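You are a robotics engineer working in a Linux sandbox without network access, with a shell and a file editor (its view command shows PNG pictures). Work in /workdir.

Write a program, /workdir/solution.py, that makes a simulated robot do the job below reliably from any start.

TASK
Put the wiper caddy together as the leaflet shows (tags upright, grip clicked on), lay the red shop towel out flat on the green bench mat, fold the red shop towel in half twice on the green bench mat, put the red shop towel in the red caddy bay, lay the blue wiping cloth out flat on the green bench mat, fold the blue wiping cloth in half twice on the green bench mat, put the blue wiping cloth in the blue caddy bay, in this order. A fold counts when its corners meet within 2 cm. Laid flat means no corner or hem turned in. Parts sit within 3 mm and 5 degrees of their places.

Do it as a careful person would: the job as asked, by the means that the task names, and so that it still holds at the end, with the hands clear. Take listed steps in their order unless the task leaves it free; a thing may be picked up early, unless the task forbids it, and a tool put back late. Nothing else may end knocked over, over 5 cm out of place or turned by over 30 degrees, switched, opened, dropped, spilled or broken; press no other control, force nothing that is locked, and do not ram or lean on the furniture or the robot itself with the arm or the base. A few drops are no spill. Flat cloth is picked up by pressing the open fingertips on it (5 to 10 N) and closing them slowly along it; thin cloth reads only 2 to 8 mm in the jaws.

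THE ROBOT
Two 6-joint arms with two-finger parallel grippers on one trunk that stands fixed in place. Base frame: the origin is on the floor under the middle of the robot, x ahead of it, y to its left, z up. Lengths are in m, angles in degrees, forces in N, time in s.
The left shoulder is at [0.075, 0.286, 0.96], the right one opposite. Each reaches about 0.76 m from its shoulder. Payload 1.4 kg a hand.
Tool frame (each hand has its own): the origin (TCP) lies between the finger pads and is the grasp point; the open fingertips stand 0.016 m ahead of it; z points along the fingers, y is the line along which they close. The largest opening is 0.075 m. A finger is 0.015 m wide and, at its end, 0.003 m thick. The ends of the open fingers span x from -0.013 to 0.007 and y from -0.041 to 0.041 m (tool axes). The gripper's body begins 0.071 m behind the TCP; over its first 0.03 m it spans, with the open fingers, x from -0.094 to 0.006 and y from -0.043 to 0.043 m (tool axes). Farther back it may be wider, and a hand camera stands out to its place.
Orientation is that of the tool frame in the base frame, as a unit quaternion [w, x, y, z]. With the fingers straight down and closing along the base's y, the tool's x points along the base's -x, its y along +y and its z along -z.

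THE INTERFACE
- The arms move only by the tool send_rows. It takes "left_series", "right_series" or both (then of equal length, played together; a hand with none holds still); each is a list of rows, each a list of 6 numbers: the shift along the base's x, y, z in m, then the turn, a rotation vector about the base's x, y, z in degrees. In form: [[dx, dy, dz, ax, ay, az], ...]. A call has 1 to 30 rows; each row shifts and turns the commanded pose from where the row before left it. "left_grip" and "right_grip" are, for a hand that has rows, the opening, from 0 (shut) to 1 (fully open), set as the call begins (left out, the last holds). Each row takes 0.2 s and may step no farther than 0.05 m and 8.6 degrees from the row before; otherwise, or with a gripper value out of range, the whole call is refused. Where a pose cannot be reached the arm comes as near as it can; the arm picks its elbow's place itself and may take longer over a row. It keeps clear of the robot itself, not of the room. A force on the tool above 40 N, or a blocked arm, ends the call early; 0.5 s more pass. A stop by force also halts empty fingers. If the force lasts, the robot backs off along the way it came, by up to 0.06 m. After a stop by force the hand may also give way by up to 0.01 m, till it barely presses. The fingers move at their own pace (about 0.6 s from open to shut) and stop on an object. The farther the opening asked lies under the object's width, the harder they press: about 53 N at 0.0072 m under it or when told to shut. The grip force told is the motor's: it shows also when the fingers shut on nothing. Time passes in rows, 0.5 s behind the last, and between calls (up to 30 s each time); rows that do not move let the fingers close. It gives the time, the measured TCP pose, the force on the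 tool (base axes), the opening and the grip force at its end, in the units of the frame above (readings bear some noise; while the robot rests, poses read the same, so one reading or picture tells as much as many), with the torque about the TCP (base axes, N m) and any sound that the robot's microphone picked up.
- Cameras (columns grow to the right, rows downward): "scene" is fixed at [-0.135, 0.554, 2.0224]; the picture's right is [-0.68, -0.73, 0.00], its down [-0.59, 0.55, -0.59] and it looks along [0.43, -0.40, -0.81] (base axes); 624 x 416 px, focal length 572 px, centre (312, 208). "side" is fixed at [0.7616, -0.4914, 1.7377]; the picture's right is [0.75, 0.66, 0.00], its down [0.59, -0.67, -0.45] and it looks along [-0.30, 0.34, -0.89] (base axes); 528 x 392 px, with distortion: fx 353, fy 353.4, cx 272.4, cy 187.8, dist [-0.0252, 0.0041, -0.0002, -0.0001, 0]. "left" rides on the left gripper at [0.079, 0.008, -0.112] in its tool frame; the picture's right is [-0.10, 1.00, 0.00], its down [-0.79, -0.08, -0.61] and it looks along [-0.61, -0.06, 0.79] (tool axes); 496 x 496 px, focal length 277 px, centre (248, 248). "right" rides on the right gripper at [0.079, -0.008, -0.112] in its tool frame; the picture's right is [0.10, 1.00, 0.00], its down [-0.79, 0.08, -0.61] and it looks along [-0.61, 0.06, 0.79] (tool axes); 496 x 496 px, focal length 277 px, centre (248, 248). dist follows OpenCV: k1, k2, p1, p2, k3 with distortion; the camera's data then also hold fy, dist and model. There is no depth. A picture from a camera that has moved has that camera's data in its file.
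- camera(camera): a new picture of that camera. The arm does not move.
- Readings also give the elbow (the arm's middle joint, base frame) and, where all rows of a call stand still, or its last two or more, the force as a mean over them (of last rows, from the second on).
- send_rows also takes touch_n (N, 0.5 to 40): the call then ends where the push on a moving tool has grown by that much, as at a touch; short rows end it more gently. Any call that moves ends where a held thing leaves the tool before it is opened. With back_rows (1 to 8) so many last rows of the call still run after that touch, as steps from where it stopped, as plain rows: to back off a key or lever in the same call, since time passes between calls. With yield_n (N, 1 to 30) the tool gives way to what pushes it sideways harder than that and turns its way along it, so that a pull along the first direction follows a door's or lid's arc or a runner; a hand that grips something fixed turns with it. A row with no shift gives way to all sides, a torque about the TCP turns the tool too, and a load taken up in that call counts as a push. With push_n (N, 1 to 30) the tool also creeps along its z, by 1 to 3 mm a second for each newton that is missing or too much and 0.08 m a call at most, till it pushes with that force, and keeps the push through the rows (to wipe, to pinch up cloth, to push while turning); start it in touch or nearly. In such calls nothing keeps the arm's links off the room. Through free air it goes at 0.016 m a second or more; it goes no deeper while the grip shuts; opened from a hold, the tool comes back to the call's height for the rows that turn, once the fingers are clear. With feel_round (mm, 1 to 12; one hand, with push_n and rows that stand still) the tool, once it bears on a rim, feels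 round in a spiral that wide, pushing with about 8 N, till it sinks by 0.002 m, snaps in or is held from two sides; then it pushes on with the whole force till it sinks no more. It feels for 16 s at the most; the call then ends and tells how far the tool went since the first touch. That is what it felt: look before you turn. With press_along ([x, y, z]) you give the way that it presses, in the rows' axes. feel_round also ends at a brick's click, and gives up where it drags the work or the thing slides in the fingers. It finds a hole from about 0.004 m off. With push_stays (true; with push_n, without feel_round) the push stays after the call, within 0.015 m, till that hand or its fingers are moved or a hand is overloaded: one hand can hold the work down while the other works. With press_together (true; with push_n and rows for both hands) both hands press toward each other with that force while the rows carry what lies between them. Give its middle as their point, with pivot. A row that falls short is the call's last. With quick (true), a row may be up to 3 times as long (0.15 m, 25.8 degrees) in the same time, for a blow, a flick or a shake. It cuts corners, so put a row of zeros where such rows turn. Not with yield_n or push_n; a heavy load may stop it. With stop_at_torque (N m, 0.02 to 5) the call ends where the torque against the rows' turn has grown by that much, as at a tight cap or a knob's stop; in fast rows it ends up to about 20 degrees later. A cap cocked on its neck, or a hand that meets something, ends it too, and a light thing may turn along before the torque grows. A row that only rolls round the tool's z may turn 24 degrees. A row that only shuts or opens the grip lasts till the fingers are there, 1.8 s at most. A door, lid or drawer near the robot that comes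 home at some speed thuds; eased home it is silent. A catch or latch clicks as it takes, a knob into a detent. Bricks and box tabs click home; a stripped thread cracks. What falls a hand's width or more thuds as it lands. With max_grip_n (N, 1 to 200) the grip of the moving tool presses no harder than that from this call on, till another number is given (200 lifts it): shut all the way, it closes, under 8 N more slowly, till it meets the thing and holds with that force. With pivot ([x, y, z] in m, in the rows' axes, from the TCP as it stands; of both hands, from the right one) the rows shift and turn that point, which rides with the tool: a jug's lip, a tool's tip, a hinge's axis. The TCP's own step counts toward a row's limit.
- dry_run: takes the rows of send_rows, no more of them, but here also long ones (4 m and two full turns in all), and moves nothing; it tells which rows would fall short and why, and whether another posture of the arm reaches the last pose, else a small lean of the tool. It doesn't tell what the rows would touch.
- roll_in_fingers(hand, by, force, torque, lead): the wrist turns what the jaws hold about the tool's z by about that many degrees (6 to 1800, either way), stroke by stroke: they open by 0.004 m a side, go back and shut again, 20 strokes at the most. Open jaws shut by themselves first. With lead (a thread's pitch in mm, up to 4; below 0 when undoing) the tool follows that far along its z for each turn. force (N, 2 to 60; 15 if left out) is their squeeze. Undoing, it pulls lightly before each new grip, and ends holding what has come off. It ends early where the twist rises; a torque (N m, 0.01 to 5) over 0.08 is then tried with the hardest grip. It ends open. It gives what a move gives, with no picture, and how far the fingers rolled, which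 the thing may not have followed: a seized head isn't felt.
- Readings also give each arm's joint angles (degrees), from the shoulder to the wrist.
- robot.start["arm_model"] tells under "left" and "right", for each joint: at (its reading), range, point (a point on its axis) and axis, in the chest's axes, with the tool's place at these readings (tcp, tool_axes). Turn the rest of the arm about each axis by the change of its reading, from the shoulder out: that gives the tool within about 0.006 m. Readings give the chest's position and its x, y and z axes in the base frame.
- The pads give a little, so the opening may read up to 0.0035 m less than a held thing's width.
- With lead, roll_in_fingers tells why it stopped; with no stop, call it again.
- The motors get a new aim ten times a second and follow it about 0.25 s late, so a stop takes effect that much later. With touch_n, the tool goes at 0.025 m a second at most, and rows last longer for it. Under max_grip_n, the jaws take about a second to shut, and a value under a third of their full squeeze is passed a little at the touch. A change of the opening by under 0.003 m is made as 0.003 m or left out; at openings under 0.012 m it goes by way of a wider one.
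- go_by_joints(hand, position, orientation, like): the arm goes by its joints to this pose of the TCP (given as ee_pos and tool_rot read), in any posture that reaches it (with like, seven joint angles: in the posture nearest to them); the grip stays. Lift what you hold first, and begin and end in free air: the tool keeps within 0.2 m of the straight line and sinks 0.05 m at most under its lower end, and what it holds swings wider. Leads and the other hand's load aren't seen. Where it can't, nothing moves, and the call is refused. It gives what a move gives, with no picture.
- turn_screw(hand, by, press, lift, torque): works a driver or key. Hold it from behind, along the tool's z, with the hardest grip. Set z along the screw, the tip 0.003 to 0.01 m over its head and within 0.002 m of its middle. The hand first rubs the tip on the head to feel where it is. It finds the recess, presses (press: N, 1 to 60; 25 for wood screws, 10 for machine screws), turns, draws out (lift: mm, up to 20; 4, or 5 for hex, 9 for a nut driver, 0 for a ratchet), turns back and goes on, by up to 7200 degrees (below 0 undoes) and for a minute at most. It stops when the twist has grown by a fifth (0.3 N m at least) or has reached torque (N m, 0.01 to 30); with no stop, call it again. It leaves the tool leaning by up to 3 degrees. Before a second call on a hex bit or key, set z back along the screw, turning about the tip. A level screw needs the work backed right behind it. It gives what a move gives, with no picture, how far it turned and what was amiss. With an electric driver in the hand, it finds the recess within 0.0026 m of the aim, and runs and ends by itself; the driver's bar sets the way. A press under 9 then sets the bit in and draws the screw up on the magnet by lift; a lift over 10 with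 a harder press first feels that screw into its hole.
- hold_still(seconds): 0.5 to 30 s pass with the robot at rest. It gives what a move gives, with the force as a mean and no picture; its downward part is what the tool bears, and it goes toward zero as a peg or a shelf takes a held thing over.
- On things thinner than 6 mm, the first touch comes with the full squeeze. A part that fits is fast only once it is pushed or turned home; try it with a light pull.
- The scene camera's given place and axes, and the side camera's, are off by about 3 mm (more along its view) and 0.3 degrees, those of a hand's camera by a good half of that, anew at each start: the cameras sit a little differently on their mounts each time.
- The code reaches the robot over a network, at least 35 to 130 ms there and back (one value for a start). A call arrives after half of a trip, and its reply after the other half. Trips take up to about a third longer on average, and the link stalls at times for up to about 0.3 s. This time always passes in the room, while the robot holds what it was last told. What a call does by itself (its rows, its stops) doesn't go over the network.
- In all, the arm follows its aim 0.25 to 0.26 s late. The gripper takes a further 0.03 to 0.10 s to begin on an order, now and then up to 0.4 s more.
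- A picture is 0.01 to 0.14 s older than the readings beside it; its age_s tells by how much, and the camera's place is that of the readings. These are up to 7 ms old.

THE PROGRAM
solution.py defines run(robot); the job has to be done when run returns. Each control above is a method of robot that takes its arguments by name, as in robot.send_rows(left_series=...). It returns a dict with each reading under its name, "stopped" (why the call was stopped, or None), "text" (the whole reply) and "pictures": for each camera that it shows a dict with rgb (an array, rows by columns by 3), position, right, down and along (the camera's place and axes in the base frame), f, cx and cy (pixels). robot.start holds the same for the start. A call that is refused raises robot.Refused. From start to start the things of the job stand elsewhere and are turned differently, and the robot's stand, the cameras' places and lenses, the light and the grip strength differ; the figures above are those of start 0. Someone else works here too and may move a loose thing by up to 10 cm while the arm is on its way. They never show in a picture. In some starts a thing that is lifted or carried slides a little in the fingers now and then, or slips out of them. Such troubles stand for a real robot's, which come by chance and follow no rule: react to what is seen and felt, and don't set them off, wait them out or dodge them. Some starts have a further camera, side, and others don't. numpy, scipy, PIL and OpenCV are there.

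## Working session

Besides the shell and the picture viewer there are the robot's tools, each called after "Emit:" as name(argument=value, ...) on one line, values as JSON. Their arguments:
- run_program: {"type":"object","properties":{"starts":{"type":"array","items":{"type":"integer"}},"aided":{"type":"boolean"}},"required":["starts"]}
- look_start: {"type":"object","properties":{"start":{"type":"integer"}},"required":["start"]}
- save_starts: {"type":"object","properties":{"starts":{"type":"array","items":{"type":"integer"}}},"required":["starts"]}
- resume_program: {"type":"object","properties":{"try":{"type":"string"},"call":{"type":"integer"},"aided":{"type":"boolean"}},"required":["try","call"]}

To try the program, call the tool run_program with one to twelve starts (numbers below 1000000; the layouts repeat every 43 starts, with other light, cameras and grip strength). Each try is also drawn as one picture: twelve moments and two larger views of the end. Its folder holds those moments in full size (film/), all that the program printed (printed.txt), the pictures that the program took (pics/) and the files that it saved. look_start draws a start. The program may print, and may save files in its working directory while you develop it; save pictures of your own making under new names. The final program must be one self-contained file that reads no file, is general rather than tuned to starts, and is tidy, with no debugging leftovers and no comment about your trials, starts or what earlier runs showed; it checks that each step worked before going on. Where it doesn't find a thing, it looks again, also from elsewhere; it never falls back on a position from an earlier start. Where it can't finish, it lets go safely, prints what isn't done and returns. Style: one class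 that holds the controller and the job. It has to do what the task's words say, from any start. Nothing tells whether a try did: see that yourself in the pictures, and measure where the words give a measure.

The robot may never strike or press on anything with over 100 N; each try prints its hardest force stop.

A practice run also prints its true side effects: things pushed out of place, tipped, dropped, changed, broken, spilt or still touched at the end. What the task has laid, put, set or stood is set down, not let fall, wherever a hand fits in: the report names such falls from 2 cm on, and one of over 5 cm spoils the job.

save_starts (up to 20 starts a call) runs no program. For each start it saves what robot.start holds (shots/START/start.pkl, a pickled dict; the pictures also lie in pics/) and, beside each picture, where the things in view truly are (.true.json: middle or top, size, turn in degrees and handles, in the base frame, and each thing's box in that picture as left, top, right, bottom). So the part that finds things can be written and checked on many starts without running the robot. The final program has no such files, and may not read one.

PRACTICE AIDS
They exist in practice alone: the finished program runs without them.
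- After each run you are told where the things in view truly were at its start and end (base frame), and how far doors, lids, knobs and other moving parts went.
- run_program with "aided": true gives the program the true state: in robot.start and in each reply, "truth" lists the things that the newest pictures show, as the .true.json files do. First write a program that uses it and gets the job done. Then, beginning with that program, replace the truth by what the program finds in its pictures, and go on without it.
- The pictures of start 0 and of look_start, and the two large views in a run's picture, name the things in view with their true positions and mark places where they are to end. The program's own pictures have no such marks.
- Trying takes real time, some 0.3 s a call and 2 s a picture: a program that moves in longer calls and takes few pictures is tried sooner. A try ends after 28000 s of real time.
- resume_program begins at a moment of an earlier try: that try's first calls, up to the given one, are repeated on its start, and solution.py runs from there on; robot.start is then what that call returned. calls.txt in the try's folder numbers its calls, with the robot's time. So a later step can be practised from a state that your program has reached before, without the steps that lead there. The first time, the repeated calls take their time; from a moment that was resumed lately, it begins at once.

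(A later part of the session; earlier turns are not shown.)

```bash
cd /workdir && cat src/20_core.py
```

```text
class CaddyJob:
    """The controller for both arms, and the job that it does with them."""

    def __init__(self, robot):
        self.robot = robot
        self.reading = robot.start
        self.bench = (BENCH_HEIGHT * Z, np.eye(3))
        self.caddy = None
        self.command = {hand: self.read_pose(hand) for hand in HANDS}
        self.joints = {hand: arm_joints(hand, self.command[hand])[0] for hand in HANDS}
        self.play = {hand: np.zeros(6) for hand in HANDS}
        self.error = {hand: np.zeros(len(ERROR_SPREAD)) for hand in HANDS}
        self.doubt = {hand: np.diag(ERROR_SPREAD ** 2) for hand in HANDS}
        self.mount_shift = {hand: np.zeros(3) for hand in HANDS}
        self.mount = {hand: compose(inverse(self.read_pose(hand)), self.given_camera(robot.start['pictures'][hand]))
                      for hand in HANDS}
        self.fixed = {name: None for name in robot.start['pictures'] if name not in HANDS}

    # ------------------------------------------------------------ where the hands are

    def read_pose(self, hand):
        """The tool's pose in the base frame as the motors tell it."""
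        w, x, y, z = self.reading[hand + '_tool_rot']
        return np.array(self.reading[hand + '_ee_pos'], float), Rotation.from_quat([x, y, z, w]).as_matrix()

    def to_bench(self, hand, pose):
        """Where the tool truly is when the motors read this pose."""
        error = error_terms(hand, pose, self.play[hand]) @ self.error[hand]
        return compose(inverse(self.bench), nudged(pose, error))

    def to_motors(self, hand, pose, rounds=2):
        """What the motors read when the tool truly has this pose."""
        read = true = compose(self.bench, pose)
        for _ in range(rounds):
            read = nudged(true, -error_terms(hand, read, self.play[hand]) @ self.error[hand])
        return read

    def pose(self, hand):
        return self.to_bench(hand, self.read_pose(hand))

    def aim(self, hand):
        return self.to_bench(hand, self.command[hand])

    def opening(self, hand):
        return self.reading[hand + '_opening']

    def shoulder(self, hand):
        return carried(inverse(self.bench), ARM_FOOT * [1, SIDE[hand], 1])

    def bearing(self, hand, point):
        return heading(point - self.shoulder(hand))

    def room(self, hand, pose):
        """The least room, in degrees, that a joint has left at this pose."""
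        return np.degrees(arm_joints(hand, self.to_motors(hand, pose, 1))[1])

    def within_reach(self, hand, pose, room=2.0):
        """The pose, leaning toward or away from the shoulder as little as the arm needs."""
        offset = to_rotvec(self.to_motors(hand, pose, 1)[1] @ compose(self.bench, pose)[1].T)
        position = self.to_motors(hand, pose, 1)[0]
        axis = toward(self.bearing(hand, pose[0] - pose[1] @ WRIST_TO_TCP) - 90)
        best = None
        for lean in sorted(range(-40, 91, 2), key=abs):
            rotation = turn(axis, lean) @ pose[1]
            left = np.degrees(arm_joints(hand, (position, from_rotvec(offset) @ self.bench[1] @ rotation))[1])
            if left >= room:
                return pose[0], rotation
            if best is None or left > best[0] + 0.5:
                best = left, rotation
        return pose[0], best[1]

    def balls(self, hand, pose):
        centres, radii = arm_balls(hand, compose(self.bench, pose))
        return carried(inverse(self.bench), centres), radii

    def trunk_gap(self, hand, pose):
        centres, radii = arm_balls(hand, compose(self.bench, pose))
        return (np.maximum(centres[:, 0] - TRUNK_FRONT, centres[:, 2] - TRUNK_TOP) - radii)[:len(HAND_BALLS) + 2].min()

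    def pushing(self, hand, pose, force):
        """The command under which the soft joints hold this pose while the fingertips exert the force."""
        axes, points, tool = arm_axes(hand, arm_joints(hand, self.to_motors(hand, pose))[0])
        give = np.cross(axes, carried(tool, FINGERTIP * Z) - points) @ (self.bench[1] @ force) / JOINT_STIFFNESS
        return self.to_bench(hand, nudged(tool, give @ np.c_[np.cross(axes, tool[0] - points), axes]))

    def arm_gap(self, poses):
        """The least distance between the two arms; a hand that is not named stays where it is."""
        return ball_gap(*[self.balls(hand, poses.get(hand) or self.pose(hand)) for hand in HANDS])

    def clear_of_each_other(self, poses):
        """The poses, leaning apart about their fingertips as little as the arms need."""
        for lean in range(0, 50, 2):
            leaning = {hand: nudged(pose, np.r_[0, 0, 0, np.radians(lean) * toward(-90 - 75 * SIDE[hand])],
                                    carried(pose, FINGERTIP * Z)) for hand, pose in poses.items()}
            if self.arm_gap(leaning) > 0.012:
                return leaning
        return poses

    def reach_down(self, hand, point, yaw=None, room=4.0):
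        """The most upright pose at a point; the yaw follows the arm unless it is given."""
        point = np.asarray(point, float)
        yaw = self.bearing(hand, point) if yaw is None else yaw
        return self.within_reach(hand, (point, hand_rotation(yaw)), room)

    def tips_at(self, hand, point, yaw, room=4.0, either_way=True):
        """The most upright pose with both fingertips level at a point, closing across the yaw; None if out of reach."""
        yaws = sorted([yaw, yaw + 180], key=lambda y: abs(wrap(y - self.bearing(hand, point)))) if either_way else [yaw]
        for lean, yaw in itertools.product(sorted(range(-30, 61, 3), key=abs), yaws):
            rotation = hand_rotation(yaw, lean)
            pose = point - FINGERTIP * rotation[:, 2], rotation
            if abs(wrap(yaw - self.bearing(hand, point))) < 115 and self.room(hand, pose) > room:
                return pose
        return None

    def tips(self, hand):
        return carried(self.pose(hand), FINGERTIP * Z)

    def tips_pose(self, hand, point, rotation):
        """A pose with the fingertips at a point, as near the rotation as the arm can reach."""
        for _ in range(2):
            rotation = self.within_reach(hand, (point - FINGERTIP * rotation[:, 2], rotation), 3.0)[1]
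        return point - FINGERTIP * rotation[:, 2], rotation

    # ------------------------------------------------------------ moving

    def send(self, paths, openings=None, **options):
        """Run the hands through poses given as the motors read them; tells whether they got through."""
        count = len(next(iter(paths.values())))
        for part in np.array_split(np.arange(count), -(-count // 30)):
            poses = {hand: [self.command[hand]] + [path[i] for i in part] for hand, path in paths.items()}
            arguments = dict(options)
            for hand, path in poses.items():
                arguments[hand + '_series'] = [np.r_[b[0] - a[0], np.degrees(to_rotvec(b[1] @ a[1].T))].tolist()
                                               for a, b in zip(path, path[1:])]
            for hand, width in (openings or {}).items():
                arguments[hand + '_grip'] = float(np.clip(width / FULL_OPENING, 0, 1))
            self.note(self.robot.send_rows(**arguments))
            short = re.search(r'\brows? (\d+)', self.reading['text'])
            for hand, path in poses.items():
                if 'lies on the row' in self.reading['text']:
                    line = [nudged(a, share * np.r_[b[0] - a[0], to_rotvec(b[1] @ a[1].T)])
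                            for a, b in zip(path, path[1:]) for share in np.linspace(0, 1, 21)]
                    self.command[hand] = min(line, key=lambda pose: length(pose[0] - self.reading[hand + '_ee_pos']))
                elif self.reading['stopped'] or hand + ' hand out of reach' in self.reading['text']:
                    self.command[hand] = self.read_pose(hand)
                else:
                    self.command[hand] = path[min(int(short.group(1)), len(part))] if short else path[-1]
            if self.reading['stopped'] or short:
                return False
        return True

    def note(self, reading):
        """Take in a reading, and follow on which side of its backlash each joint lies."""
        self.reading = reading
        for hand in HANDS:
            q = arm_joints(hand, self.read_pose(hand))[0]
            self.play[hand] = np.clip(self.play[hand] + (q - self.joints[hand]) / 0.004, -1, 1)
            self.joints[hand] = q

    def wrist_state(self, hand, pose):
        """Swing and yaw of a pose, the yaw counted so that the wrist never has to pass its stop."""
        swing, yaw = swing_and_yaw(pose[1])
        middle = self.bearing(hand, pose[0] - pose[1] @ WRIST_TO_TCP)
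        return np.r_[np.degrees(swing), middle + wrap(yaw - middle)]

    def move(self, goals, speed=0.2, spin=38.0, openings=None, rest=0, **options):
        """Move each hand in straight lines to its pose, or through its list of poses."""
        routes = {hand: [self.aim(hand)] + (goal if isinstance(goal, list) else [goal]) for hand, goal in goals.items()}
        paths = {hand: [] for hand in routes}
        for leg in range(len(next(iter(routes.values()))) - 1):
            ends = {hand: [np.r_[pose[0], self.wrist_state(hand, pose)] for pose in route[leg:leg + 2]]
                    for hand, route in routes.items()}
            seconds = max(max(length(b[:3] - a[:3]) / speed, length(b[3:] - a[3:]) / spin) for a, b in ends.values())
            rows = int(seconds / 0.2 + 0.98) or 1
            for row in range(rows):
                poses = {}
                for hand, (a, b) in ends.items():
                    state = a + (b - a) * (row + 1) / rows
                    rotation = from_rotvec(np.radians(state[3:6])) @ hand_rotation(state[6])
                    poses[hand] = self.within_reach(hand, (state[:3], rotation), 1.0)
                for hand, pose in self.clear_of_each_other(poses).items():
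                    paths[hand].append(self.inside_stops(hand, self.to_motors(hand, pose)))
        paths = self.subdivided(paths, 3 if options.get('quick') else 1)
        return self.send({hand: path + path[-1:] * rest for hand, path in paths.items()}, openings, **options)

    @staticmethod
    def inside_stops(hand, pose):
        q, room = arm_joints(hand, pose)
        return pose if room >= 0 else arm_axes(hand, np.clip(q, *JOINT_RANGE.T))[2]

    def move_on(self, goals, **options):
        """A short move that allows for how far each tool now trails its command."""
        return self.move({hand: shifted(goal, self.aim(hand)[0] - self.pose(hand)[0]) for hand, goal in goals.items()},
                         **options)

    def subdivided(self, paths, allowance):
        """The paths with further rows put in wherever a step is too long for one."""
        last = {hand: self.command[hand] for hand in paths}
        finer = {hand: [] for hand in paths}
        for poses in zip(*paths.values()):
            steps = {hand: np.r_[pose[0] - last[hand][0], to_rotvec(pose[1] @ last[hand][1].T)]
                     for hand, pose in zip(paths, poses)}
            rows = 1 + int(max(max(length(s[:3]) / 0.049, length(s[3:]) / 0.148) for s in steps.values()) / allowance)
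            for hand, step in steps.items():
                finer[hand] += [nudged(last[hand], step * (row + 1) / rows) for row in range(rows)]
                last[hand] = finer[hand][-1]
        return finer

    def shift(self, hands, shift, **options):
        return self.move({hand: shifted(self.aim(hand), shift) for hand in hands}, **options)

    def set_fingers(self, openings, rows=1, **options):
        return self.send({hand: [self.command[hand]] * rows for hand in openings}, openings, **options)

    def park_pose(self, hand):
        return self.reach_down(hand, at_height(self.shoulder(hand) + 0.24 * toward(35 * SIDE[hand]), 0.25))

    def park(self, *hands):
        self.move({hand: self.park_pose(hand) for hand in hands})

    # ------------------------------------------------------------ seeing

    @staticmethod
    def given_camera(picture):
        axes = np.array([picture['right'], picture['down'], picture['along']], float).T
        return np.array(picture['position'], float), Rotation.from_matrix(axes).as_matrix()

    def make_view(self, name, picture):
        """A picture with its colour masks and the best known place of its camera."""
        lens = picture.get('dist')
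        view = {'name': name, 'image': picture['rgb'].astype(np.float32), **colour_masks(picture['rgb']),
                'focus': np.array([picture['f'], picture.get('fy', picture['f'])], float),
                'centre': np.array([picture['cx'], picture['cy']], float) - 0.5,
                'lens': np.zeros(2) if lens is None else np.array(lens[:2], float)}
        if name in HANDS:
            view['tool'] = self.to_bench(name, compose(self.given_camera(picture), inverse(self.mount[name])))
            view['camera'] = compose(view['tool'], shifted(self.mount[name], self.mount_shift[name]))
        else:
            view['camera'] = self.fixed[name] or compose(inverse(self.bench), self.given_camera(picture))
        balls = [ball for hand in HANDS if hand != name for ball in zip(*self.balls(hand, self.pose(hand)))]
        view['clear'] = 1 - hidden_pixels(view, self.opening(name) if name in HANDS else 0, balls)
        return view

    def picture(self, name):
        return self.make_view(name, self.robot.camera(camera=name)['pictures'][name])

    def look(self, hand):
        """A picture from a hand, placed by the mat and the caddy in it; the arm's error is learnt from that."""
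        view = self.picture(hand)
        terms = error_terms(hand, self.read_pose(hand), self.play[hand])
        terms = np.kron(np.eye(2), self.bench[1].T) @ terms
        covariance = terms @ self.doubt[hand] @ terms.T + np.diag(POSE_NOISE ** 2)
        twist, information = self.register(view, view['tool'][0], covariance)
        view['tool'] = nudged(view['tool'], twist)
        spread = self.doubt[hand] @ terms.T
        self.error[hand] = self.error[hand] + spread @ np.linalg.solve(covariance, twist)
        gain = np.linalg.solve(np.eye(6) + information @ covariance, information)
        self.doubt[hand] = self.doubt[hand] - spread @ ((gain + gain.T) / 2) @ spread.T
        return view

    def open_edges(self, view, colour):
        """The outline points of a colour that the caddy's walls do not cause."""
        pixels = outline_points(view, view[colour])
        if self.caddy is None:
            return pixels
        at_rim = carried(inverse(self.caddy), on_plane(view, pixels, CADDY_TOP))[:, :2]
        outside = (abs(at_rim) - CADDY_HALF).max(1)
        return pixels[outside > 0.015] if colour == 'green' else pixels[outside < -0.012]

    def register(self, view, about, covariance):
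        """Fit the camera's place, and the caddy's, to the edges of the mat and the bays' coloured floors."""
        edges = {colour: self.open_edges(view, colour) for colour in ('green', 'red', 'blue')}

        def misfit(x):
            camera = nudged(view['camera'], x[:6], about)
            off = [rectangle_misfit(view, edges['green'], camera, (MAT_TOP * Z, np.eye(3)), MAT_HALF)]
            for colour in BAY_X if self.caddy else ():
                caddy = nudged(self.caddy, np.array([x[6], x[7], 0, 0, 0, x[8]]))
                patch = compose(caddy, (np.array([BAY_X[colour], 0, PATCH_TOP]), np.eye(3)))
                off.append(rectangle_misfit(view, edges[colour], camera, patch, PATCH_HALF) + 0.2)
            return np.concatenate(off)

        joint = np.diag(np.r_[np.zeros(6), 0.002, 0.002, 0.01] ** 2)
        joint[:6, :6] = covariance
        widest = max(4.0, 1.5 * view['focus'][0] * np.sqrt(np.diag(covariance)[3:].max()))
        scales = np.r_[np.geomspace(widest, 0.7, int(4 * np.log(widest / 0.7))), 0.7]
        x, information, off = robust_fit(misfit, joint, scales)
        view['support'] = int((abs(off) < 1).sum())
        if view['support'] < 40:
            return np.zeros(6), np.zeros((6, 6))
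        view['camera'] = nudged(view['camera'], x[:6], about)
        if self.caddy:
            self.caddy = nudged(self.caddy, np.array([x[6], x[7], 0, 0, 0, x[8]]))
        loose = information[6:, 6:] + np.linalg.inv(joint[6:, 6:])
        return x[:6], information[:6, :6] - information[:6, 6:] @ np.linalg.solve(loose, information[6:, :6])

    @staticmethod
    def match_rectangles(views, rectangles, low, high, yaws):
        """The level pose that best lays coloured rectangles (colour, x of the middle, half size)
        over what the views show, and the share of them that is seen."""
        step = 0.006
        grid = level_grid(low, high, step, PATCH_TOP)
        seen = {colour: np.max([sample(view[colour], project(view, grid)) for view in views], 0).astype(np.float32)
                for colour, _, _ in rectangles}
        around = level_grid([-0.27, -0.27], [0.271, 0.271], step, 0.0)
        best = None
        for yaw in yaws:
            score = 0
            for colour, middle, half in rectangles:
                off = (abs((around @ turn(Z, yaw))[..., :2] - [middle, 0]) - half).max(-1)
                kernel = (off < 0) - 0.5 * ((off >= 0) & (off < 0.025))
                score = score + cv2.filter2D(seen[colour], -1, kernel / (off < 0).sum(), borderType=cv2.BORDER_CONSTANT)
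            if best is None or score.max() > best[0]:
                best = score.max(), at_height(grid.reshape(-1, 3)[score.argmax()], 0.0), turn(Z, yaw)
        return best[1:], best[0] / len(rectangles)

    def find_mat(self):
        """Set the bench frame on the green mat."""
        views = [self.picture(name) for name in self.fixed]
        for attempt in range(4):
            mat, share = self.match_rectangles(views, [('green', 0.0, MAT_HALF)], (0.0, -0.9), (1.0, 0.9), range(-42, 43, 3))
            if share > 0.75:
                break
            hand = HANDS[attempt % 2]
            self.move({hand: self.reach_down(hand, [0.35, 0.1 * SIDE[hand] * (attempt // 2 * 2 + 1), 0.36])})
            views.append(self.picture(hand))
            self.park(hand)
        else:
            raise RuntimeError('the green mat is not to be seen')
        edges = [outline_points(view, view['green'], 2) for view in views]

        def place(x):
            return nudged(mat, np.array([x[0], x[1], 0, 0, 0, x[2]]))

        def misfit(x):
            return np.concatenate([rectangle_misfit(view, pixels, view['camera'], shifted(place(x), MAT_TOP * Z), MAT_HALF)
                                   for view, pixels in zip(views, edges)])

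        self.bench = compose(self.bench, place(robust_fit(misfit, np.diag([0.02, 0.02, 0.05]) ** 2, [8, 6, 4, 4])[0]))

    def find_caddy(self, views):
        bays = [(colour, x, PATCH_HALF) for colour, x in BAY_X.items()]
        caddy, share = self.match_rectangles(views, bays, (-0.35, -0.7), (0.45, 0.7), range(-180, 180, 4))
        if share > 0.6:
            self.caddy = caddy
        return share > 0.6

    def view_pose(self, hand, target, distance, yaw=None, slant=8.0):
        """A pose from which the hand's camera sees the target clear of the fingers, slant degrees off plumb."""
        target = np.asarray(target, float)
        yaw = self.bearing(hand, target) if yaw is None else yaw
        sight = turn(Y, -14) @ Z
        for lean in np.arange(slant - 14, 70, 3):
            rotation = hand_rotation(yaw, slant - 14)
            rotation = turn(toward(self.bearing(hand, target) - 90), lean - slant + 14) @ rotation
            pose = target - rotation @ (distance * sight + self.mount[hand][0]), rotation
            if self.room(hand, pose) > 3:
                break
        return pose

    def calibrate(self):
        """Find the mat and the caddy, and learn each arm's and each camera's error from pictures of them."""
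        self.park(*HANDS)
        self.find_mat()
        for hand in HANDS:
            ahead = self.bearing(hand, np.zeros(3))
            for target, distance, yaw, slant in (((0, 0, 0), 0.46, 0, 14), ((0.02, 0, 0), 0.36, 55, 14),
                                                 ((-0.03, 0, 0), 0.34, -55, 14), ((0, 0.12 * SIDE[hand], 0), 0.36, 0, 35)):
                self.move({hand: self.view_pose(hand, target, distance, ahead + yaw, slant)})
                view = self.look(hand)
            if hand == 'left':
                self.park(hand)
        self.move({'right': self.view_pose('right', (0.02, -0.25, 0), 0.46, 0, 14)})
        self.find_caddy([self.look('right')])
        self.look('right')
        self.park('right')
        for name in self.fixed:
            view = self.picture(name)
            caddy = self.caddy
            self.register(view, view['camera'][0], np.diag([0.012] * 3 + [0.008] * 3) ** 2)
            self.fixed[name], self.caddy = view['camera'], caddy
```

```bash
cd /workdir && cat src/40_cloth.py && cat exp/common.py && cat exp/e4.py && cat dev/devtail.py
```

```text
    # ------------------------------------------------------------ finding and pinching cloth

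    def survey(self, colour):
        """The shape of a cloth on the mat, from both hands' cameras."""
        self.move({hand: self.within_reach(hand, (np.array([-0.13, 0.13 * SIDE[hand], 0.33]),
                                                  hand_rotation(-20 * SIDE[hand])), 4.0) for hand in HANDS},
                  openings=dict.fromkeys(HANDS, 0.0))
        return self.whole_cloth(colour, [self.look(hand) for hand in HANDS])

    def whole_cloth(self, colour, views):
        """The cloth's shape, with further looks at whatever part of it the views miss."""
        places = [(-0.08, 0.33), (0.17, 0.33), (0.0, 0.0), (0.05, 0.45), (0.2, 0.1)]
        for _ in range(5):
            cloth = cloth_shape(colour, views)
            if cloth and len(cloth['unseen']) < 4:
                break
            place = cloth['unseen'][len(cloth['unseen']) // 2] if cloth else places.pop(0)
            if cloth:
                place = place + 0.3 * (cloth['middle'] - place)
            hand = 'left' if place[1] > -0.02 else 'right'
            self.move({hand: self.view_pose(hand, at_height(place, 0), 0.4), OTHER[hand]: self.park_pose(OTHER[hand])})
            views.append(self.look(hand))
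        return cloth_shape(colour, views)

    def pinch_options(self, hand, cloth, target, width, yaw=None):
        """Poses with both fingertips level on the cloth near the target, best first, each with its cost."""
        options = []
        first = self.bearing(hand, at_height(target, 0)) if yaw is None else yaw
        for off in range(-165, 181, 15):
            spot = pinch_spot(cloth, target, first + off, width)
            cost = length(spot - target) / 0.012 + abs(off) / 120 + (0 if yaw is None else abs(wrap(off, 180)) / 20)
            for lean in range(-10, 51, 10):
                rotation = hand_rotation(first + off, lean)
                pose = at_height(spot, self.touch_height(rotation)) - FINGERTIP * rotation[:, 2], rotation
                if arm_joints(hand, compose(self.bench, pose))[1] > -0.2:
                    room = self.room(hand, pose)
                    if room > 3 and self.trunk_gap(hand, pose) > 0:
                        options.append((cost + (lean / 22) ** 2 + max(0, 12 - room) / 10, pose))
        return sorted(options, key=lambda option: option[0])

    @staticmethod
    def touch_height(rotation):
        """The height of the fingertips' middle when their lowest edge lies on the cloth."""
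        return CLOTH_TOP + max(-0.007 * rotation[2, 0], 0.013 * rotation[2, 0])

    def pinch_pair(self, cloth, targets, width):
        """The best poses for both hands to pinch near their targets with the arms apart, and their cost."""
        choices = [[(cost, pose, self.balls(hand, pose)) for cost, pose in self.pinch_options(
            hand, cloth, targets[hand], width, heading(targets[OTHER[hand]] - targets[hand]))[:45]] for hand in HANDS]
        for left, right in sorted(itertools.product(*choices), key=lambda pair: pair[0][0] + pair[1][0]):
            if ball_gap(left[2], right[2]) > 0.022:
                return {'left': left[1], 'right': right[1]}, left[0] + right[0]
        return None, np.inf

    def holds_cloth(self, hands):
        return all(self.opening(hand) > 0.0008 for hand in hands)

    def press(self, poses, force):
        """Set the fingertips down at the poses and press on the bench."""
        trail = {hand: self.aim(hand)[0] - self.pose(hand)[0] for hand in poses}
        return self.move({hand: [shifted(pose, trail[hand]), shifted(self.pushing(hand, pose, -force * Z), trail[hand])]
                          for hand, pose in poses.items()}, speed=0.035)

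    def pinch(self, poses, width):
        """Press the open fingertips on the cloth and close them; tells whether every hand has caught it."""
        height = max(0.1, min(self.pose(hand)[0][2] for hand in poses) - 0.18)
        if not self.move({hand: [shifted(pose, height * Z), shifted(pose, 0.012 * Z)] for hand, pose in poses.items()},
                         openings=dict.fromkeys(poses, width)):
            return False
        self.press(poses, self.force)
        self.set_fingers(dict.fromkeys(poses, 0.0), max_grip_n=self.squeeze)
        self.move({hand: shifted(pose, 0.03 * Z) for hand, pose in poses.items()}, speed=0.1)
        return self.holds_cloth(poses)

    def let_go(self, hands, width=0.03):
        self.set_fingers(dict.fromkeys(hands, width))
        self.shift(hands, 0.08 * Z)
def both(j,x,z,w,y=0,lean=12): return {h:j.tips_pose(h,np.array([x,y+SIDE[h]*w/2,z]),hand_rotation(-90*SIDE[h],lean)) for h in HANDS}
def go(j,W,**o): return j.move({h:[p[h] for p in W] for h in W[0]},**o)
def up(P,d): return {h:shifted(p,d*Z) for h,p in P.items()}
def sync(j,hands):
    for h in hands: j.command[h]=j.read_pose(h)
def top(j,col):
    cloth=j.survey(col); nm=NAME[col]; say('TOP',j.robot.n,'%.4f'%cloth['area'],j.robot.truth[nm]['lies_open'],j.true(nm,'own_corners').round(3).tolist())
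    pickle.dump((j.robot.n,cloth),open('cloths.pkl','ab')); return cloth
def quality(c):
    return np.exp(-((c['angle']-90)/20)**2)*min(1,c['runs'][0]/0.06)*min(1,c['runs'][1]/0.06)+0.35*np.clip((100-c['angle'])/30,0,1)*(1-np.exp(-((c['angle']-90)/20)**2))
def pairs(cloth):
    O=cloth['outline']; L=CLOTH_SIDE[cloth['colour']]; out=[]
    for a,b in itertools.permutations(cloth['corners'],2):
        d=length(b['point']-a['point'])
        if d<0.11: continue
        arc=np.roll(O,-a['index'],0)[:(b['index']-a['index'])%len(O)]
        bulge=(-cross(unit(b['point']-a['point']),arc-a['point'])).max()
        e=np.exp(-bulge/0.025)*((d/L)**2 if d<L+0.012 else 0.15)
        out.append(((0.25+quality(a))*(0.25+quality(b))*(0.15+e),a,b))
    return sorted(out,key=lambda t:-t[0])
def spot(c,other,var):
    u=unit(other['point']-c['point']); n=np.array([-u[1],u[0]]); n=n*np.sign(n@c['inward'])
    if var=='C' or c['angle']<70 or abs(c['inward']@n)<0.45: return c['point']+0.012*c['inward'],heading(u)+wrap(heading(c['inward'])+90-heading(u),180)
    if var=='A': return c['point']+0.018*c['inward']+0.008*n,heading(u)
    if var=='B': return c['point']+0.018*c['inward']-0.007*n,heading(u)
def spread(j,cloth,var):
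    best=None
    for score,a,b in pairs(cloth)[:6]:
        for l,r in ((a,b),(b,a)):
            if abs(wrap(heading(l['point']-r['point'])-90))>105: continue
            P,cost=j.pinch_poses({'left':spot(l,r,var),'right':spot(r,l,var)})
            if P and (best is None or score/(1+0.04*cost)>best[0]): best=(score/(1+0.04*cost),P,l,r,cost)
    if best is None: say('NO PAIR'); return drag(j,cloth)
    _,P,l,r,cost=best
    say('PAIR',best[0],cost,[(c['point'],int(c['angle']),c['runs']) for c in (l,r)])
    pickle.dump((j.robot.n,P),open('plans.pkl','ab'))
    ok=j.pinch(P,0.032)
    for h in HANDS: j.picture(h)
    if not ok:
        say('MISSED'); j.shift(HANDS,-0.025*Z); j.let_go(HANDS); return
    line=j.tips('left')-j.tips('right'); w=length(line); rot=90-heading(line)
    yaws={h:np.clip(j.wrist_state(h,P[h])[3]+wrap(rot),-28*SIDE[h]-98,-28*SIDE[h]+98) for h in HANDS}
    def both(x,z,w): return {h:j.tips_pose(h,np.array([x,SIDE[h]*w/2+max(0,w-0.26)/2,z]),hand_rotation(yaws[h])) for h in HANDS}
    def go(W,**o): return j.move({h:[p[h] for p in W] for h in HANDS},**o)
    go([{h:shifted(j.aim(h),0.08*Z) for h in HANDS},both(0.02,0.34,w-0.01)])
    go([both(0.02,0.34,0.34)],speed=0.025,touch_n=2.5)
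    w=length(j.tips('left')-j.tips('right')); say('WIDTH',w); w-=0.004
    j.picture('scene'); say(j.true(j.nm,'own_corners').tolist())
    go([both(0.15,0.31,w),both(0.13,0.25,w),both(-0.11,0.025,w),both(-0.125,0.003,w)],speed=0.18)
    say('op',[j.opening(h) for h in HANDS])
    j.let_go(HANDS)
def drag(j,cloth):
    h='left'
    for c in sorted(cloth['corners'],key=lambda c:-(length(c['point']-cloth['middle'])+0.06*quality(c))):
        P,cost=j.pinch_poses({h:(c['point']+0.014*c['inward'],heading(c['inward'])+90)},(0,-30,30,-60,60,90))
        if P and cost<5: break
    j.park('right')
    pickle.dump((j.robot.n,P),open('plans.pkl','ab'))
    ok=j.pinch(P,0.032); j.picture(h)
    if not ok: say('MISSED'); return
    j.move({h:[j.reach_down(h,at_height(0.6*cloth['middle']+0.4*c['point'],0.40)),j.reach_down(h,[0.0,-0.13,0.41]),j.reach_down(h,[-0.0,0.16,0.06]),j.reach_down(h,[-0.0,0.20,0.024])]},speed=0.2)
    j.let_go([h],0.04)
def run(robot):
    j=Dev(robot); j.calibrate(); j.set_fingers({'left':0.0}); j.mark('cal')
    s=int(os.getcwd().split('start')[-1]); col=('red','blue')[s%2]; var='ABC'[s//2%3]; j.nm=NAME[col]; say('VAR',col,var)
    cloth=j.whole_cloth(col,[]); drag(j,cloth)
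    for rep in range(7):
        cloth=j.survey(col); say('TOP',j.robot.n,'%.4f'%cloth['area'],j.robot.truth[j.nm]['lies_open'],j.true(j.nm,'own_corners').round(3).tolist())
        pickle.dump((j.robot.n,cloth),open('cloths.pkl','ab'))
        if rep==6 or time.time()-j.t0>1300: break
        spread(j,cloth,var); j.mark('laid')

# ======================= development harness (not part of the final program)
import sys, pickle, time, os, traceback, builtins
sys.path.insert(0, '/workdir/dev')
from logbot import Log
np.set_printoptions(precision=4, suppress=True, linewidth=200)
cv2.setNumThreads(1)
def say(*a):
    with open('dev.txt', 'a') as f: builtins.print(*a, file=f)
class Dev(CaddyJob):
    def __init__(self, robot):
        self.robot = Log(robot); self.reading = robot.start
        if 'right' in robot.start['pictures'] and 'left' in robot.start['pictures']: super().__init__(self.robot)
        self.t0 = time.time(); os.makedirs('st', exist_ok=True)
    def state(self): return {k: v for k, v in self.__dict__.items() if k not in ('robot', 'reading', 't0')}
    def mark(self, name=''):
        pickle.dump(self.state(), open('st/%04d.pkl' % self.robot.n, 'wb')); say('### MARK', name, 'call', self.robot.n, 'real %.0f' % (time.time() - self.t0), 'sim', self.reading.get('time'))
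    def restore(self, run, call):
        self.__dict__.update(pickle.load(open('/workdir/runs/%s/st/%04d.pkl' % (run, call), 'rb'))); self.robot.n = call
    def send(self, paths, openings=None, **options):
        t = time.time(); goal = {h: p[-1] for h, p in paths.items()}; ok = super().send(paths, openings, **options); r = self.reading
        who = [f.name for f in traceback.extract_stack()[:-1] if f.name not in ('send', 'move', 'shift', 'set_fingers')][-1]
        say(self.robot.n, who, '%dr %.0fs t=%.0f' % (len(next(iter(paths.values()))), time.time() - t, r['time']), *['| %s %s e%s F%s op %.1f/%.0f' % (h[0], (self.pose(h)[0] * 1000).round(1).tolist(), ((self.read_pose(h)[0] - goal[h][0]) * 1000).round(1).tolist(), r[h + '_ft_force'], r[h + '_opening'] * 1000, r[h + '_grip_force']) for h in paths], options or '', '' if ok else 'STOP %s' % r['stopped'])
        extra = [l for l in r['text'].split('\n') if not l.startswith(('time', 'left_', 'right_', 'chest', 'left joints', 'right joints', 'stops so far'))]
        if extra: say('    >>', extra)
        return ok
    def picture(self, name):
        view = super().picture(name); view['n'] = self.robot.n; self.keep(view); return view
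    def keep(self, view):
        with open('views.pkl', 'ab') as f: pickle.dump(dict({k: v for k, v in view.items() if not (isinstance(v, np.ndarray) and v.size > 1000)}, bench=self.bench, caddy=self.caddy, truth=dict(self.robot.truth), hands={h: (self.pose(h), self.opening(h)) for h in HANDS}), f)
    def look(self, hand):
        before = self.pose(hand); view = super().look(hand); self.keep(view)
        say(self.robot.n, 'look', hand, 'support', view['support'], 'innov', ((view['tool'][0] - before[0]) * 1000).round(1), np.degrees(to_rotvec(view['tool'][1] @ before[1].T)).round(2), '' if not self.caddy else 'caddy %s %.2f' % ((self.caddy[0][:2] * 1000).round(1), heading(self.caddy[1][:, 0])))
        return view
    def true(self, name, key='centre'):
        return np.array(self.robot.truth[name][key]) - np.array(self.robot.truth['green bench mat']['top']) + MAT_TOP * Z
NAME = {'red': 'red shop towel', 'blue': 'blue wiping cloth'}
```

```bash
cd /workdir && cat build.sh && cat src/10_head.py
```

```text
#!/bin/bash
# usage: build.sh [experiment.py]   (no argument: the final program)
cd /workdir
if [ -n "$1" ]; then cat src/[1-8]*.py dev/devtail.py "$@" > solution.py; else cat src/*.py > solution.py; fi
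cat src/[1-8]*.py > dev/lib.py
python3 -m py_compile solution.py
"""Assemble the wiper caddy, then spread, fold and stow the two cloths.

Places are in metres in the bench frame: its origin is on the bench top under
the middle of the green mat, x runs away from the robot, y to its left, z up.
A pose is a pair (position, rotation matrix).
"""
import itertools
import re

import cv2
import numpy as np
from scipy.ndimage import gaussian_filter1d, maximum_filter1d
from scipy.optimize import least_squares, minimize
from scipy.spatial.transform import Rotation

HANDS = ('left', 'right')
SIDE = {'left': 1, 'right': -1}
OTHER = {'left': 'right', 'right': 'left'}
X, Y, Z = np.eye(3)

# The robot.
FINGERS_DOWN = np.diag([-1.0, 1.0, -1.0])
ARM_FOOT = np.array([0.06, 0.3, 0.96])
SHOULDER_OFFSET, UPPER_ARM, WRIST_LINK = 0.02, 0.264, 0.074
FOREARM = np.array([0.245, 0.0, 0.06])
WRIST_TO_TCP = np.array([0.044, 0.0, 0.1663])
TOOL_IN_WRIST = np.array([[0.0, 0.0, 1.0], [0.0, 1.0, 0.0], [-1.0, 0.0, 0.0]])
JOINT_RANGE = np.radians([[-148, 173], [-88, 118], [30, 175], [-88, 88], [2, 178], [-118, 118]])
JOINT_STIFFNESS = np.array([80.0, 80.0, 80.0, 10.0, 10.0, 10.0])
TRUNK_FRONT, TRUNK_TOP = 0.16, 0.9
FULL_OPENING = 0.075
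FINGERTIP = 0.016
# Balls (x, y, z in the tool frame, radius) that cover the fingers, the gripper and its camera.
HAND_BALLS = np.array([[-0.003, 0, 0.0, 0.018], [-0.02, 0, -0.03, 0.03], [-0.02, 0.025, -0.065, 0.03],
                       [-0.02, -0.025, -0.065, 0.03], [-0.072, 0.025, -0.065, 0.03], [-0.072, -0.025, -0.065, 0.03],
                       [-0.048, 0, -0.11, 0.036], [-0.048, 0, -0.16, 0.036], [0.03, 0, -0.118, 0.014],
                       [0.077, 0, -0.118, 0.022]])
FINGER_OUTLINE = np.array([[0.004, 0, 0.018], [0.004, 0.003, 0.018], [0.003, 0.029, -0.056], [0.003, 0.029, -0.07],
                           [0.003, 0, -0.07], [-0.05, 0, -0.028], [-0.095, 0, -0.045]])
BODY_OUTLINE = np.array([[0.003, 0, -0.052], [0.003, 0.05, -0.052], [0.0, 0.05, -0.11], [0.0, 0, -0.11]])
# Spread of the terms that make up an arm's pose error, as error_terms() orders them.
ERROR_SPREAD = np.r_[[0.03] * 6, [0.01] * 3, [0.012] * 2, [0.0025] * 3, 0.0023, [0.0005] * 5,
                     [0.012] * 3, [0.003] * 12, [0.0005] * 3]
POSE_NOISE = np.r_[[0.0007] * 3, [0.0015] * 3]

# The bench, the mat and the caddy.
BENCH_HEIGHT = 0.74
MAT_HALF, MAT_TOP = 0.165, 0.002
PATCH_HALF, PATCH_TOP = np.array([0.06, 0.065]), 0.005
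BAY_X = {'red': -0.0972, 'blue': 0.0972}
CADDY_HALF, CADDY_TOP = np.array([0.193, 0.1]), 0.05

# The cloths, and the part of the bench that is mapped to find them.
CLOTH_SIDE = {'red': 0.26, 'blue': 0.26}
CLOTH_TOP = 0.004
MAP_LOW, MAP_HIGH, MAP_STEP = np.array([-0.3, -0.22]), np.array([0.38, 0.6]), 0.0015


# ---------------------------------------------------------------- geometry

def unit(vector):
    vector = np.asarray(vector, float)
    return vector / (np.linalg.norm(vector, axis=-1, keepdims=True) + 1e-12)


def length(vector):
    return np.linalg.norm(vector, axis=-1)


def cross(a, b):
    return a[..., 0] * b[..., 1] - a[..., 1] * b[..., 0]


def turn(axis, degrees):
    return from_rotvec(np.radians(degrees) * unit(axis))


def from_rotvec(vector):
    return cv2.Rodrigues(np.asarray(vector, float))[0]


def to_rotvec(rotation):
    return Rotation.from_matrix(rotation).as_rotvec()


def heading(vector):
    return np.degrees(np.arctan2(vector[1], vector[0]))


def toward(degrees):
    return np.array([np.cos(np.radians(degrees)), np.sin(np.radians(degrees)), 0.0])


def wrap(degrees, period=360):
    return (degrees + period / 2) % period - period / 2


def at_height(point, z):
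    return np.array([point[0], point[1], z])


def shifted(pose, shift):
    return pose[0] + shift, pose[1]


def compose(outer, inner):
    return outer[0] + outer[1] @ inner[0], outer[1] @ inner[1]


def inverse(pose):
    return -pose[1].T @ pose[0], pose[1].T


def carried(pose, points):
    """Points given in the frame of the pose, in the outer frame."""
    return np.asarray(points, float) @ pose[1].T + pose[0]


def nudged(pose, twist, about=None):
    """The pose shifted by twist[:3] and turned by twist[3:] about a point (its origin if left out)."""
    about = pose[0] if about is None else about
    rotation = from_rotvec(twist[3:6])
    return about + twist[:3] + rotation @ (pose[0] - about), rotation @ pose[1]


def hand_rotation(yaw, lean=0.0, lean_heading=None):
    """Fingers down and turned by yaw, then with their tips swung out toward lean_heading."""
    lean_heading = yaw if lean_heading is None else lean_heading
    return turn(toward(lean_heading - 90), lean) @ turn(Z, yaw) @ FINGERS_DOWN


def swing_and_yaw(rotation):
    """Split a hand's rotation into the swing from straight down (a rotation vector) and the yaw."""
    swing = unit(np.cross(-Z, rotation[:, 2])) * np.arccos(np.clip(-rotation[2, 2], -1, 1))
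    return swing, heading(-(from_rotvec(-swing) @ rotation)[:, 0])


def jacobian(function, x):
    value = function(x)
    return value, np.stack([(function(x + 1e-6 * e) - value) / 1e-6 for e in np.eye(len(x))], 1)


# ---------------------------------------------------------------- the arms, in the robot's base frame

def arm_joints(hand, pose):
    """The joint angles for a tool pose, and the least room to a limit (below 0: out of reach)."""
    side = SIDE[hand]
    wrist = pose[0] - pose[1] @ WRIST_TO_TCP - ARM_FOOT * [1, side, 1]
    azimuth = np.arctan2(wrist[1], wrist[0])
    c, s = np.cos(azimuth), np.sin(azimuth)
    m = np.array([[c, s, 0], [-s, c, 0], [0, 0, 1]]) @ pose[1] @ TOOL_IN_WRIST.T
    pitch, sway, roll = np.arctan2(-m[2, 0], m[0, 0]), np.arcsin(np.clip(m[1, 0], -1, 1)), np.arctan2(-m[1, 2], m[1, 1])
    out = np.hypot(wrist[0], wrist[1]) - SHOULDER_OFFSET - WRIST_LINK * np.cos(pitch)
    up = wrist[2] + WRIST_LINK * np.sin(pitch)
    forearm = length(FOREARM)
    stretch = (out ** 2 + up ** 2 - UPPER_ARM ** 2 - forearm ** 2) / (2 * UPPER_ARM * forearm)
    bend = np.arccos(np.clip(stretch, -1, 1))
    shoulder = np.arctan2(out, up) - np.arctan2(forearm * np.sin(bend), UPPER_ARM + forearm * np.cos(bend))
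    elbow = bend + np.arctan2(FOREARM[2], FOREARM[0])
    q = np.array([-side * azimuth, shoulder, elbow, pitch - shoulder - elbow + np.pi / 2,
                  np.pi / 2 + side * sway, -side * roll])
    return q, min((q - JOINT_RANGE[:, 0]).min(), (JOINT_RANGE[:, 1] - q).min(), 1.5 * (1 - stretch))


def arm_axes(hand, q):
    """The direction of each joint's axis, a point on it, and the tool's pose."""
    side = SIDE[hand]
    base = from_rotvec(-side * q[0] * Z)
    upper = base @ from_rotvec(q[1] * Y)
    fore = upper @ from_rotvec((q[2] - np.pi / 2) * Y)
    link = fore @ from_rotvec(q[3] * Y)
    wrist = link @ from_rotvec(side * (q[4] - np.pi / 2) * Z)
    points = np.cumsum([ARM_FOOT * [1, side, 1], SHOULDER_OFFSET * base[:, 0], UPPER_ARM * upper[:, 2],
                        fore @ FOREARM, WRIST_LINK * link[:, 0], 0.035 * wrist[:, 0]], axis=0)
    axes = np.array([-side * Z, base[:, 1], base[:, 1], base[:, 1], side * link[:, 2], -side * wrist[:, 0]])
    tool = wrist @ from_rotvec(-side * q[5] * X) @ TOOL_IN_WRIST
    return axes, points, (points[4] + tool @ WRIST_TO_TCP, tool)


def arm_balls(hand, pose):
    """The centres and radii of balls that cover the hand and then the arm."""
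    axes, points, _ = arm_axes(hand, arm_joints(hand, pose)[0])
    raised = points[2] + 0.05 * unit(np.cross(points[3] - points[2], axes[2]))
    centres = np.vstack([carried(pose, HAND_BALLS[:, :3]), points[4] + 0.066 * SIDE[hand] * axes[4],
                         np.linspace(points[3], raised, 6), np.linspace(points[2], points[1], 5)])
    return centres, np.r_[HAND_BALLS[:, 3], 0.046, 0.052, [0.056] * 5, 0.066, [0.056] * 4]


def ball_gap(a, b):
    return (length(a[0][:, None] - b[0][None]) - a[1][:, None] - b[1][None]).min()


def error_terms(hand, pose, play):
    """How the true tool moves off its reading (6 x n) with each source of error: joint zeros,
    the arm's mounting, the hand's mounting, backlash, sag under weight and eccentric encoders."""
    q = arm_joints(hand, pose)[0]
    axes, points, _ = arm_axes(hand, q)
    joints = np.c_[np.cross(axes, pose[0] - points), axes]
    masses = np.array([1.3, 1.0, 0.45, 0.4, 0.7])
    centres = np.r_[(points[1:4] + points[2:5]) / 2, [points[5], points[5] + 0.05 * pose[1][:, 2]]]
    loads = [2 * masses[i - 1:] @ np.cross(centres[i - 1:] - points[i], -Z) @ axes[i] for i in (1, 2, 3)]
    nothing = np.zeros((3, 3))
    return np.vstack([joints, np.eye(3, 6), np.c_[np.cross([X, Y], pose[0] - points[0]), [X, Y]],
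                      np.c_[nothing, pose[1].T], joints * play[:, None], joints[1:4] * np.c_[loads],
                      joints * np.sin(q)[:, None], joints * np.cos(q)[:, None], np.c_[pose[1].T, nothing]]).T


# ---------------------------------------------------------------- pictures

def project(view, points, camera=None):
    """The pixels at which a picture shows the points."""
    position, rotation = camera or view['camera']
    local = (np.asarray(points, float) - position) @ rotation
    flat = local[..., :2] / np.maximum(local[..., 2:], 1e-3)
    square = np.minimum((flat ** 2).sum(-1, keepdims=True), 2)
    return flat * (1 + square * (view['lens'][0] + square * view['lens'][1])) * view['focus'] + view['centre']


def rays(view, pixels, camera=None):
    bent = (np.asarray(pixels, float) - view['centre']) / view['focus']
    flat = bent
    for _ in range(3 if view['lens'].any() else 0):
        square = (flat ** 2).sum(-1, keepdims=True)
        flat = bent / (1 + square * (view['lens'][0] + square * view['lens'][1]))
    return unit(np.concatenate([flat, np.ones(flat.shape[:-1] + (1,))], -1) @ (camera or view['camera'])[1].T)


def on_plane(view, pixels, z, camera=None):
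    """The points at height z that a picture shows at the pixels."""
    position = (camera or view['camera'])[0]
    direction = rays(view, pixels, camera)
    return position + direction * ((z - position[2]) / np.minimum(direction[..., 2], -1e-3))[..., None]


def sample(image, pixels, outside=0):
    """The image's values between pixels."""
    pixels = np.asarray(pixels, np.float32)
    count = pixels.size // 2
    grid = np.resize(pixels, (count // 1024 + 1, 1024, 2))
    values = cv2.remap(image, grid, None, cv2.INTER_LINEAR, borderMode=cv2.BORDER_CONSTANT, borderValue=[outside] * 3)
    return values.reshape((-1,) + image.shape[2:])[:count].reshape(pixels.shape[:-1] + image.shape[2:])


def disc(radius):
    return cv2.getStructuringElement(cv2.MORPH_ELLIPSE, (2 * radius + 1, 2 * radius + 1))


def colour_masks(rgb):
    r, g, b = np.moveaxis(cv2.GaussianBlur(rgb.astype(np.float32), (0, 0), 0.8) + 4, 2, 0)
    masks = {'green': (g > 1.18 * r) & (g > 1.07 * b),
             'red': (r > 1.3 * g) & (r > 1.3 * b) & (r - g > 2.2 * (g - b)),
             'blue': (b > 1.42 * r) & (b > 1.17 * g)}
    return {name: mask.astype(np.uint8) for name, mask in masks.items()}


def outline_points(view, mask, spacing=3):
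    """Points on a mask's outline, exact to a part of a pixel, where a light grey lies beyond it."""
    mask = cv2.morphologyEx(mask, cv2.MORPH_OPEN, disc(1))
    lines = [c[::spacing, 0] for c in cv2.findContours(mask, cv2.RETR_LIST, cv2.CHAIN_APPROX_NONE)[0] if len(c) > 30]
    points = np.vstack(lines + [np.zeros((0, 2))])
    points = points[((points > 5) & (points < np.array(mask.shape[::-1]) - 6)).all(1)]
    if not len(points):
        return points
    soft = cv2.GaussianBlur(mask.astype(np.float32), (0, 0), 2)
    normals = -unit(sample(np.dstack([cv2.Sobel(soft, -1, 1, 0), cv2.Sobel(soft, -1, 0, 1)]), points))
    sideways = normals[:, None, ::-1] * [1, -1]
    for _ in range(3):
        across = points[:, None] + np.linspace(-3.5, 3.5, 15)[:, None] * normals[:, None]
        profile = sum(sample(view['image'], across + k * sideways) for k in (-1, 0, 1)) / 3
        beyond = profile[:, -2:].mean(1)
        contrast = profile[:, :2].mean(1) - beyond
        inside = ((profile - beyond[:, None]) * contrast[:, None]).sum(2) / (length(contrast)[:, None] ** 2 + 1e-6)
        offset = inside[:, 2:-2].sum(1) / 2 - 2.75
        points = points + np.clip(offset, -2, 2)[:, None] * normals
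    grey = (beyond.min(1) > 70) & (beyond.max(1) < 1.3 * beyond.min(1))
    return points[grey & (abs(offset) < 0.6) & (length(contrast) > 30)]


def rectangle_misfit(view, pixels, camera, place, half):
    """How far (in pixels) outline points lie off the edge of a level rectangle."""
    points = on_plane(view, pixels, place[0][2], camera)
    off = (abs(carried(inverse(place), points)[:, :2]) - half).max(1)
    return off / length(points - camera[0]) * view['focus'][0]


def robust_fit(misfit, covariance, scales):
    """Gauss-Newton fit from a prior that shuts out ever more of the strays; gives the
    solution, the information that the picture holds about it, and the misfit left."""
    prior = np.linalg.inv(covariance)
    x = np.zeros(len(prior))
    for scale in scales:
        off, slope = jacobian(misfit, x)
        weighted = slope.T / (1 + (off / scale) ** 2) ** 2 / scale ** 2
        information = weighted @ slope
        x = x - np.linalg.solve(information + prior, weighted @ off + prior @ x)
    return x, information, misfit(x)


def hidden_pixels(view, opening, balls):
    """The part of a picture that the camera's own gripper (if it has one) and the arms' balls may hide."""
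    hidden = np.zeros(view['image'].shape[:2], np.uint8)
    for side in (1, -1) if 'tool' in view else ():
        for outline in (FINGER_OUTLINE + [0, opening / 2, 0], BODY_OUTLINE):
            pixels = project(view, carried(view['tool'], outline * [1, side, 1]))
            cv2.fillConvexPoly(hidden, cv2.convexHull(np.clip(pixels, -3000, 3000).astype(np.int32)), 1)
    for centre, radius in balls:
        sight = centre - view['camera'][0]
        if unit(sight) @ view['camera'][1][:, 2] > 0.3:
            across = unit(np.cross(sight, view['camera'][1][:, 0]))
            rim = [centre + radius * turn(sight, angle) @ across for angle in range(0, 360, 30)]
            cv2.fillConvexPoly(hidden, np.clip(project(view, rim), -3000, 3000).astype(np.int32), 1)
    return cv2.dilate(hidden, disc(4))


def level_grid(low, high, step, z):
    xs, ys = np.arange(low[0], high[0], step), np.arange(low[1], high[1], step)
    return np.stack(np.broadcast_arrays(xs[:, None], ys[None, :], z), -1)



def cloth_shape(colour, views):
    """A cloth as seen from above: its mask on the bench's map, outline, area, middle and corners,
    and the points of the outline beyond which no view has seen; None if there is no cloth."""
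    grid = level_grid(MAP_LOW, MAP_HIGH, MAP_STEP, CLOTH_TOP)
    share, known = np.ones(grid.shape[:2], np.float32), np.zeros(grid.shape[:2], bool)
    for view in views:
        pixels = project(view, grid)
        clear = sample(view['clear'].astype(np.float32), pixels) > 0.99
        share = np.where(clear, np.minimum(share, sample(view[colour].astype(np.float32), pixels)), share)
        known |= clear
    mask = cv2.morphologyEx((known & (share > 0.5)).astype(np.uint8), cv2.MORPH_OPEN, disc(1))
    lines = cv2.findContours(cv2.morphologyEx(mask, cv2.MORPH_CLOSE, disc(2)), cv2.RETR_EXTERNAL, cv2.CHAIN_APPROX_NONE)[0]
    line = max(lines, key=cv2.contourArea, default=None)
    if line is None or cv2.contourArea(line) * MAP_STEP ** 2 < 0.005:
        return None
    mask = cv2.drawContours(np.zeros_like(mask), [line], -1, 1, -1)
    cells = line[:, 0, ::-1]
    outline = even_loop(MAP_LOW + MAP_STEP * cells)
    return {'colour': colour, 'mask': mask, 'outline': outline, 'area': mask.sum() * MAP_STEP ** 2,
            'depth': cv2.distanceTransform(mask, cv2.DIST_L2, 5) * MAP_STEP,
            'middle': grid[mask > 0].mean(0)[:2], 'corners': outline_corners(outline),
            'unseen': (MAP_LOW + MAP_STEP * cells)[cv2.erode(known.astype(np.uint8), disc(2))[tuple(cells.T)] == 0]}


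def on_map(image, points):
    return sample(image, ((np.asarray(points)[..., :2] - MAP_LOW) / MAP_STEP)[..., ::-1])


def pinch_spot(cloth, target, yaw, width):
    """The point nearest the target at which both fingertips, that far apart, come down on the cloth."""
    points = level_grid(target - 0.06, target + 0.06, 0.002, 0.0).reshape(-1, 3)
    depth = np.min([on_map(cloth['depth'], points + way * (width / 2 + 0.002) * toward(yaw + 90) + end * toward(yaw))
                    for way in (1, -1) for end in (-0.007, 0.005)], 0)
    return points[np.argmin(length(points[:, :2] - target) + 10 * np.maximum(0.008 - depth, 0)), :2]


def even_loop(points):
    """A closed line, smoothed, running anticlockwise in steps of one millimetre."""
    points = gaussian_filter1d(points, 1.2, axis=0, mode='wrap')
    if cross(points, np.roll(points, -1, 0)).sum() < 0:
        points = points[::-1]
    points = np.r_[points, points[:1]]
    run = np.r_[0, np.cumsum(length(np.diff(points, axis=0)))]
    return np.stack([np.interp(np.arange(0, run[-1], 0.001), run, axis) for axis in points.T], 1)


def fit_line(points):
    """A point on the best line through the points, and its direction from the first toward the last."""
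    middle = points.mean(0)
    direction = np.linalg.svd(points - middle, full_matrices=False)[2][0]
    return middle, direction * np.sign(direction @ (points[-1] - points[0]))


def outline_corners(outline):
    """The jutting corners of an outline, with the direction of both sides and how far each runs straight."""
    back, ahead = outline - np.roll(outline, 14, 0), np.roll(outline, -14, 0) - outline
    bend = np.degrees(np.arctan2(cross(back, ahead), (back * ahead).sum(1)))
    corners = []
    for index in np.flatnonzero((bend > 28) & (bend == maximum_filter1d(bend, 31, mode='wrap'))):
        sides, runs = [], []
        for way in (-1, 1):
            points = outline[(index + way * np.arange(4, 400)) % len(outline)]
            sides.append(fit_line(points[:28])[1])
            runs.append(next((n for n in range(16, 390, 4)
                              if abs(cross(unit(points[n] - points[0]), points[:n] - points[0])).max() > 0.002 + 2e-5 * n),
                             390) * 0.001)
        corners.append({'index': index, 'point': outline[index], 'sides': sides, 'runs': runs,
                        'inward': unit(sides[0] + sides[1]),
                        'angle': np.degrees(np.arccos(np.clip(sides[0] @ sides[1], -1, 1)))})
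    return corners
```

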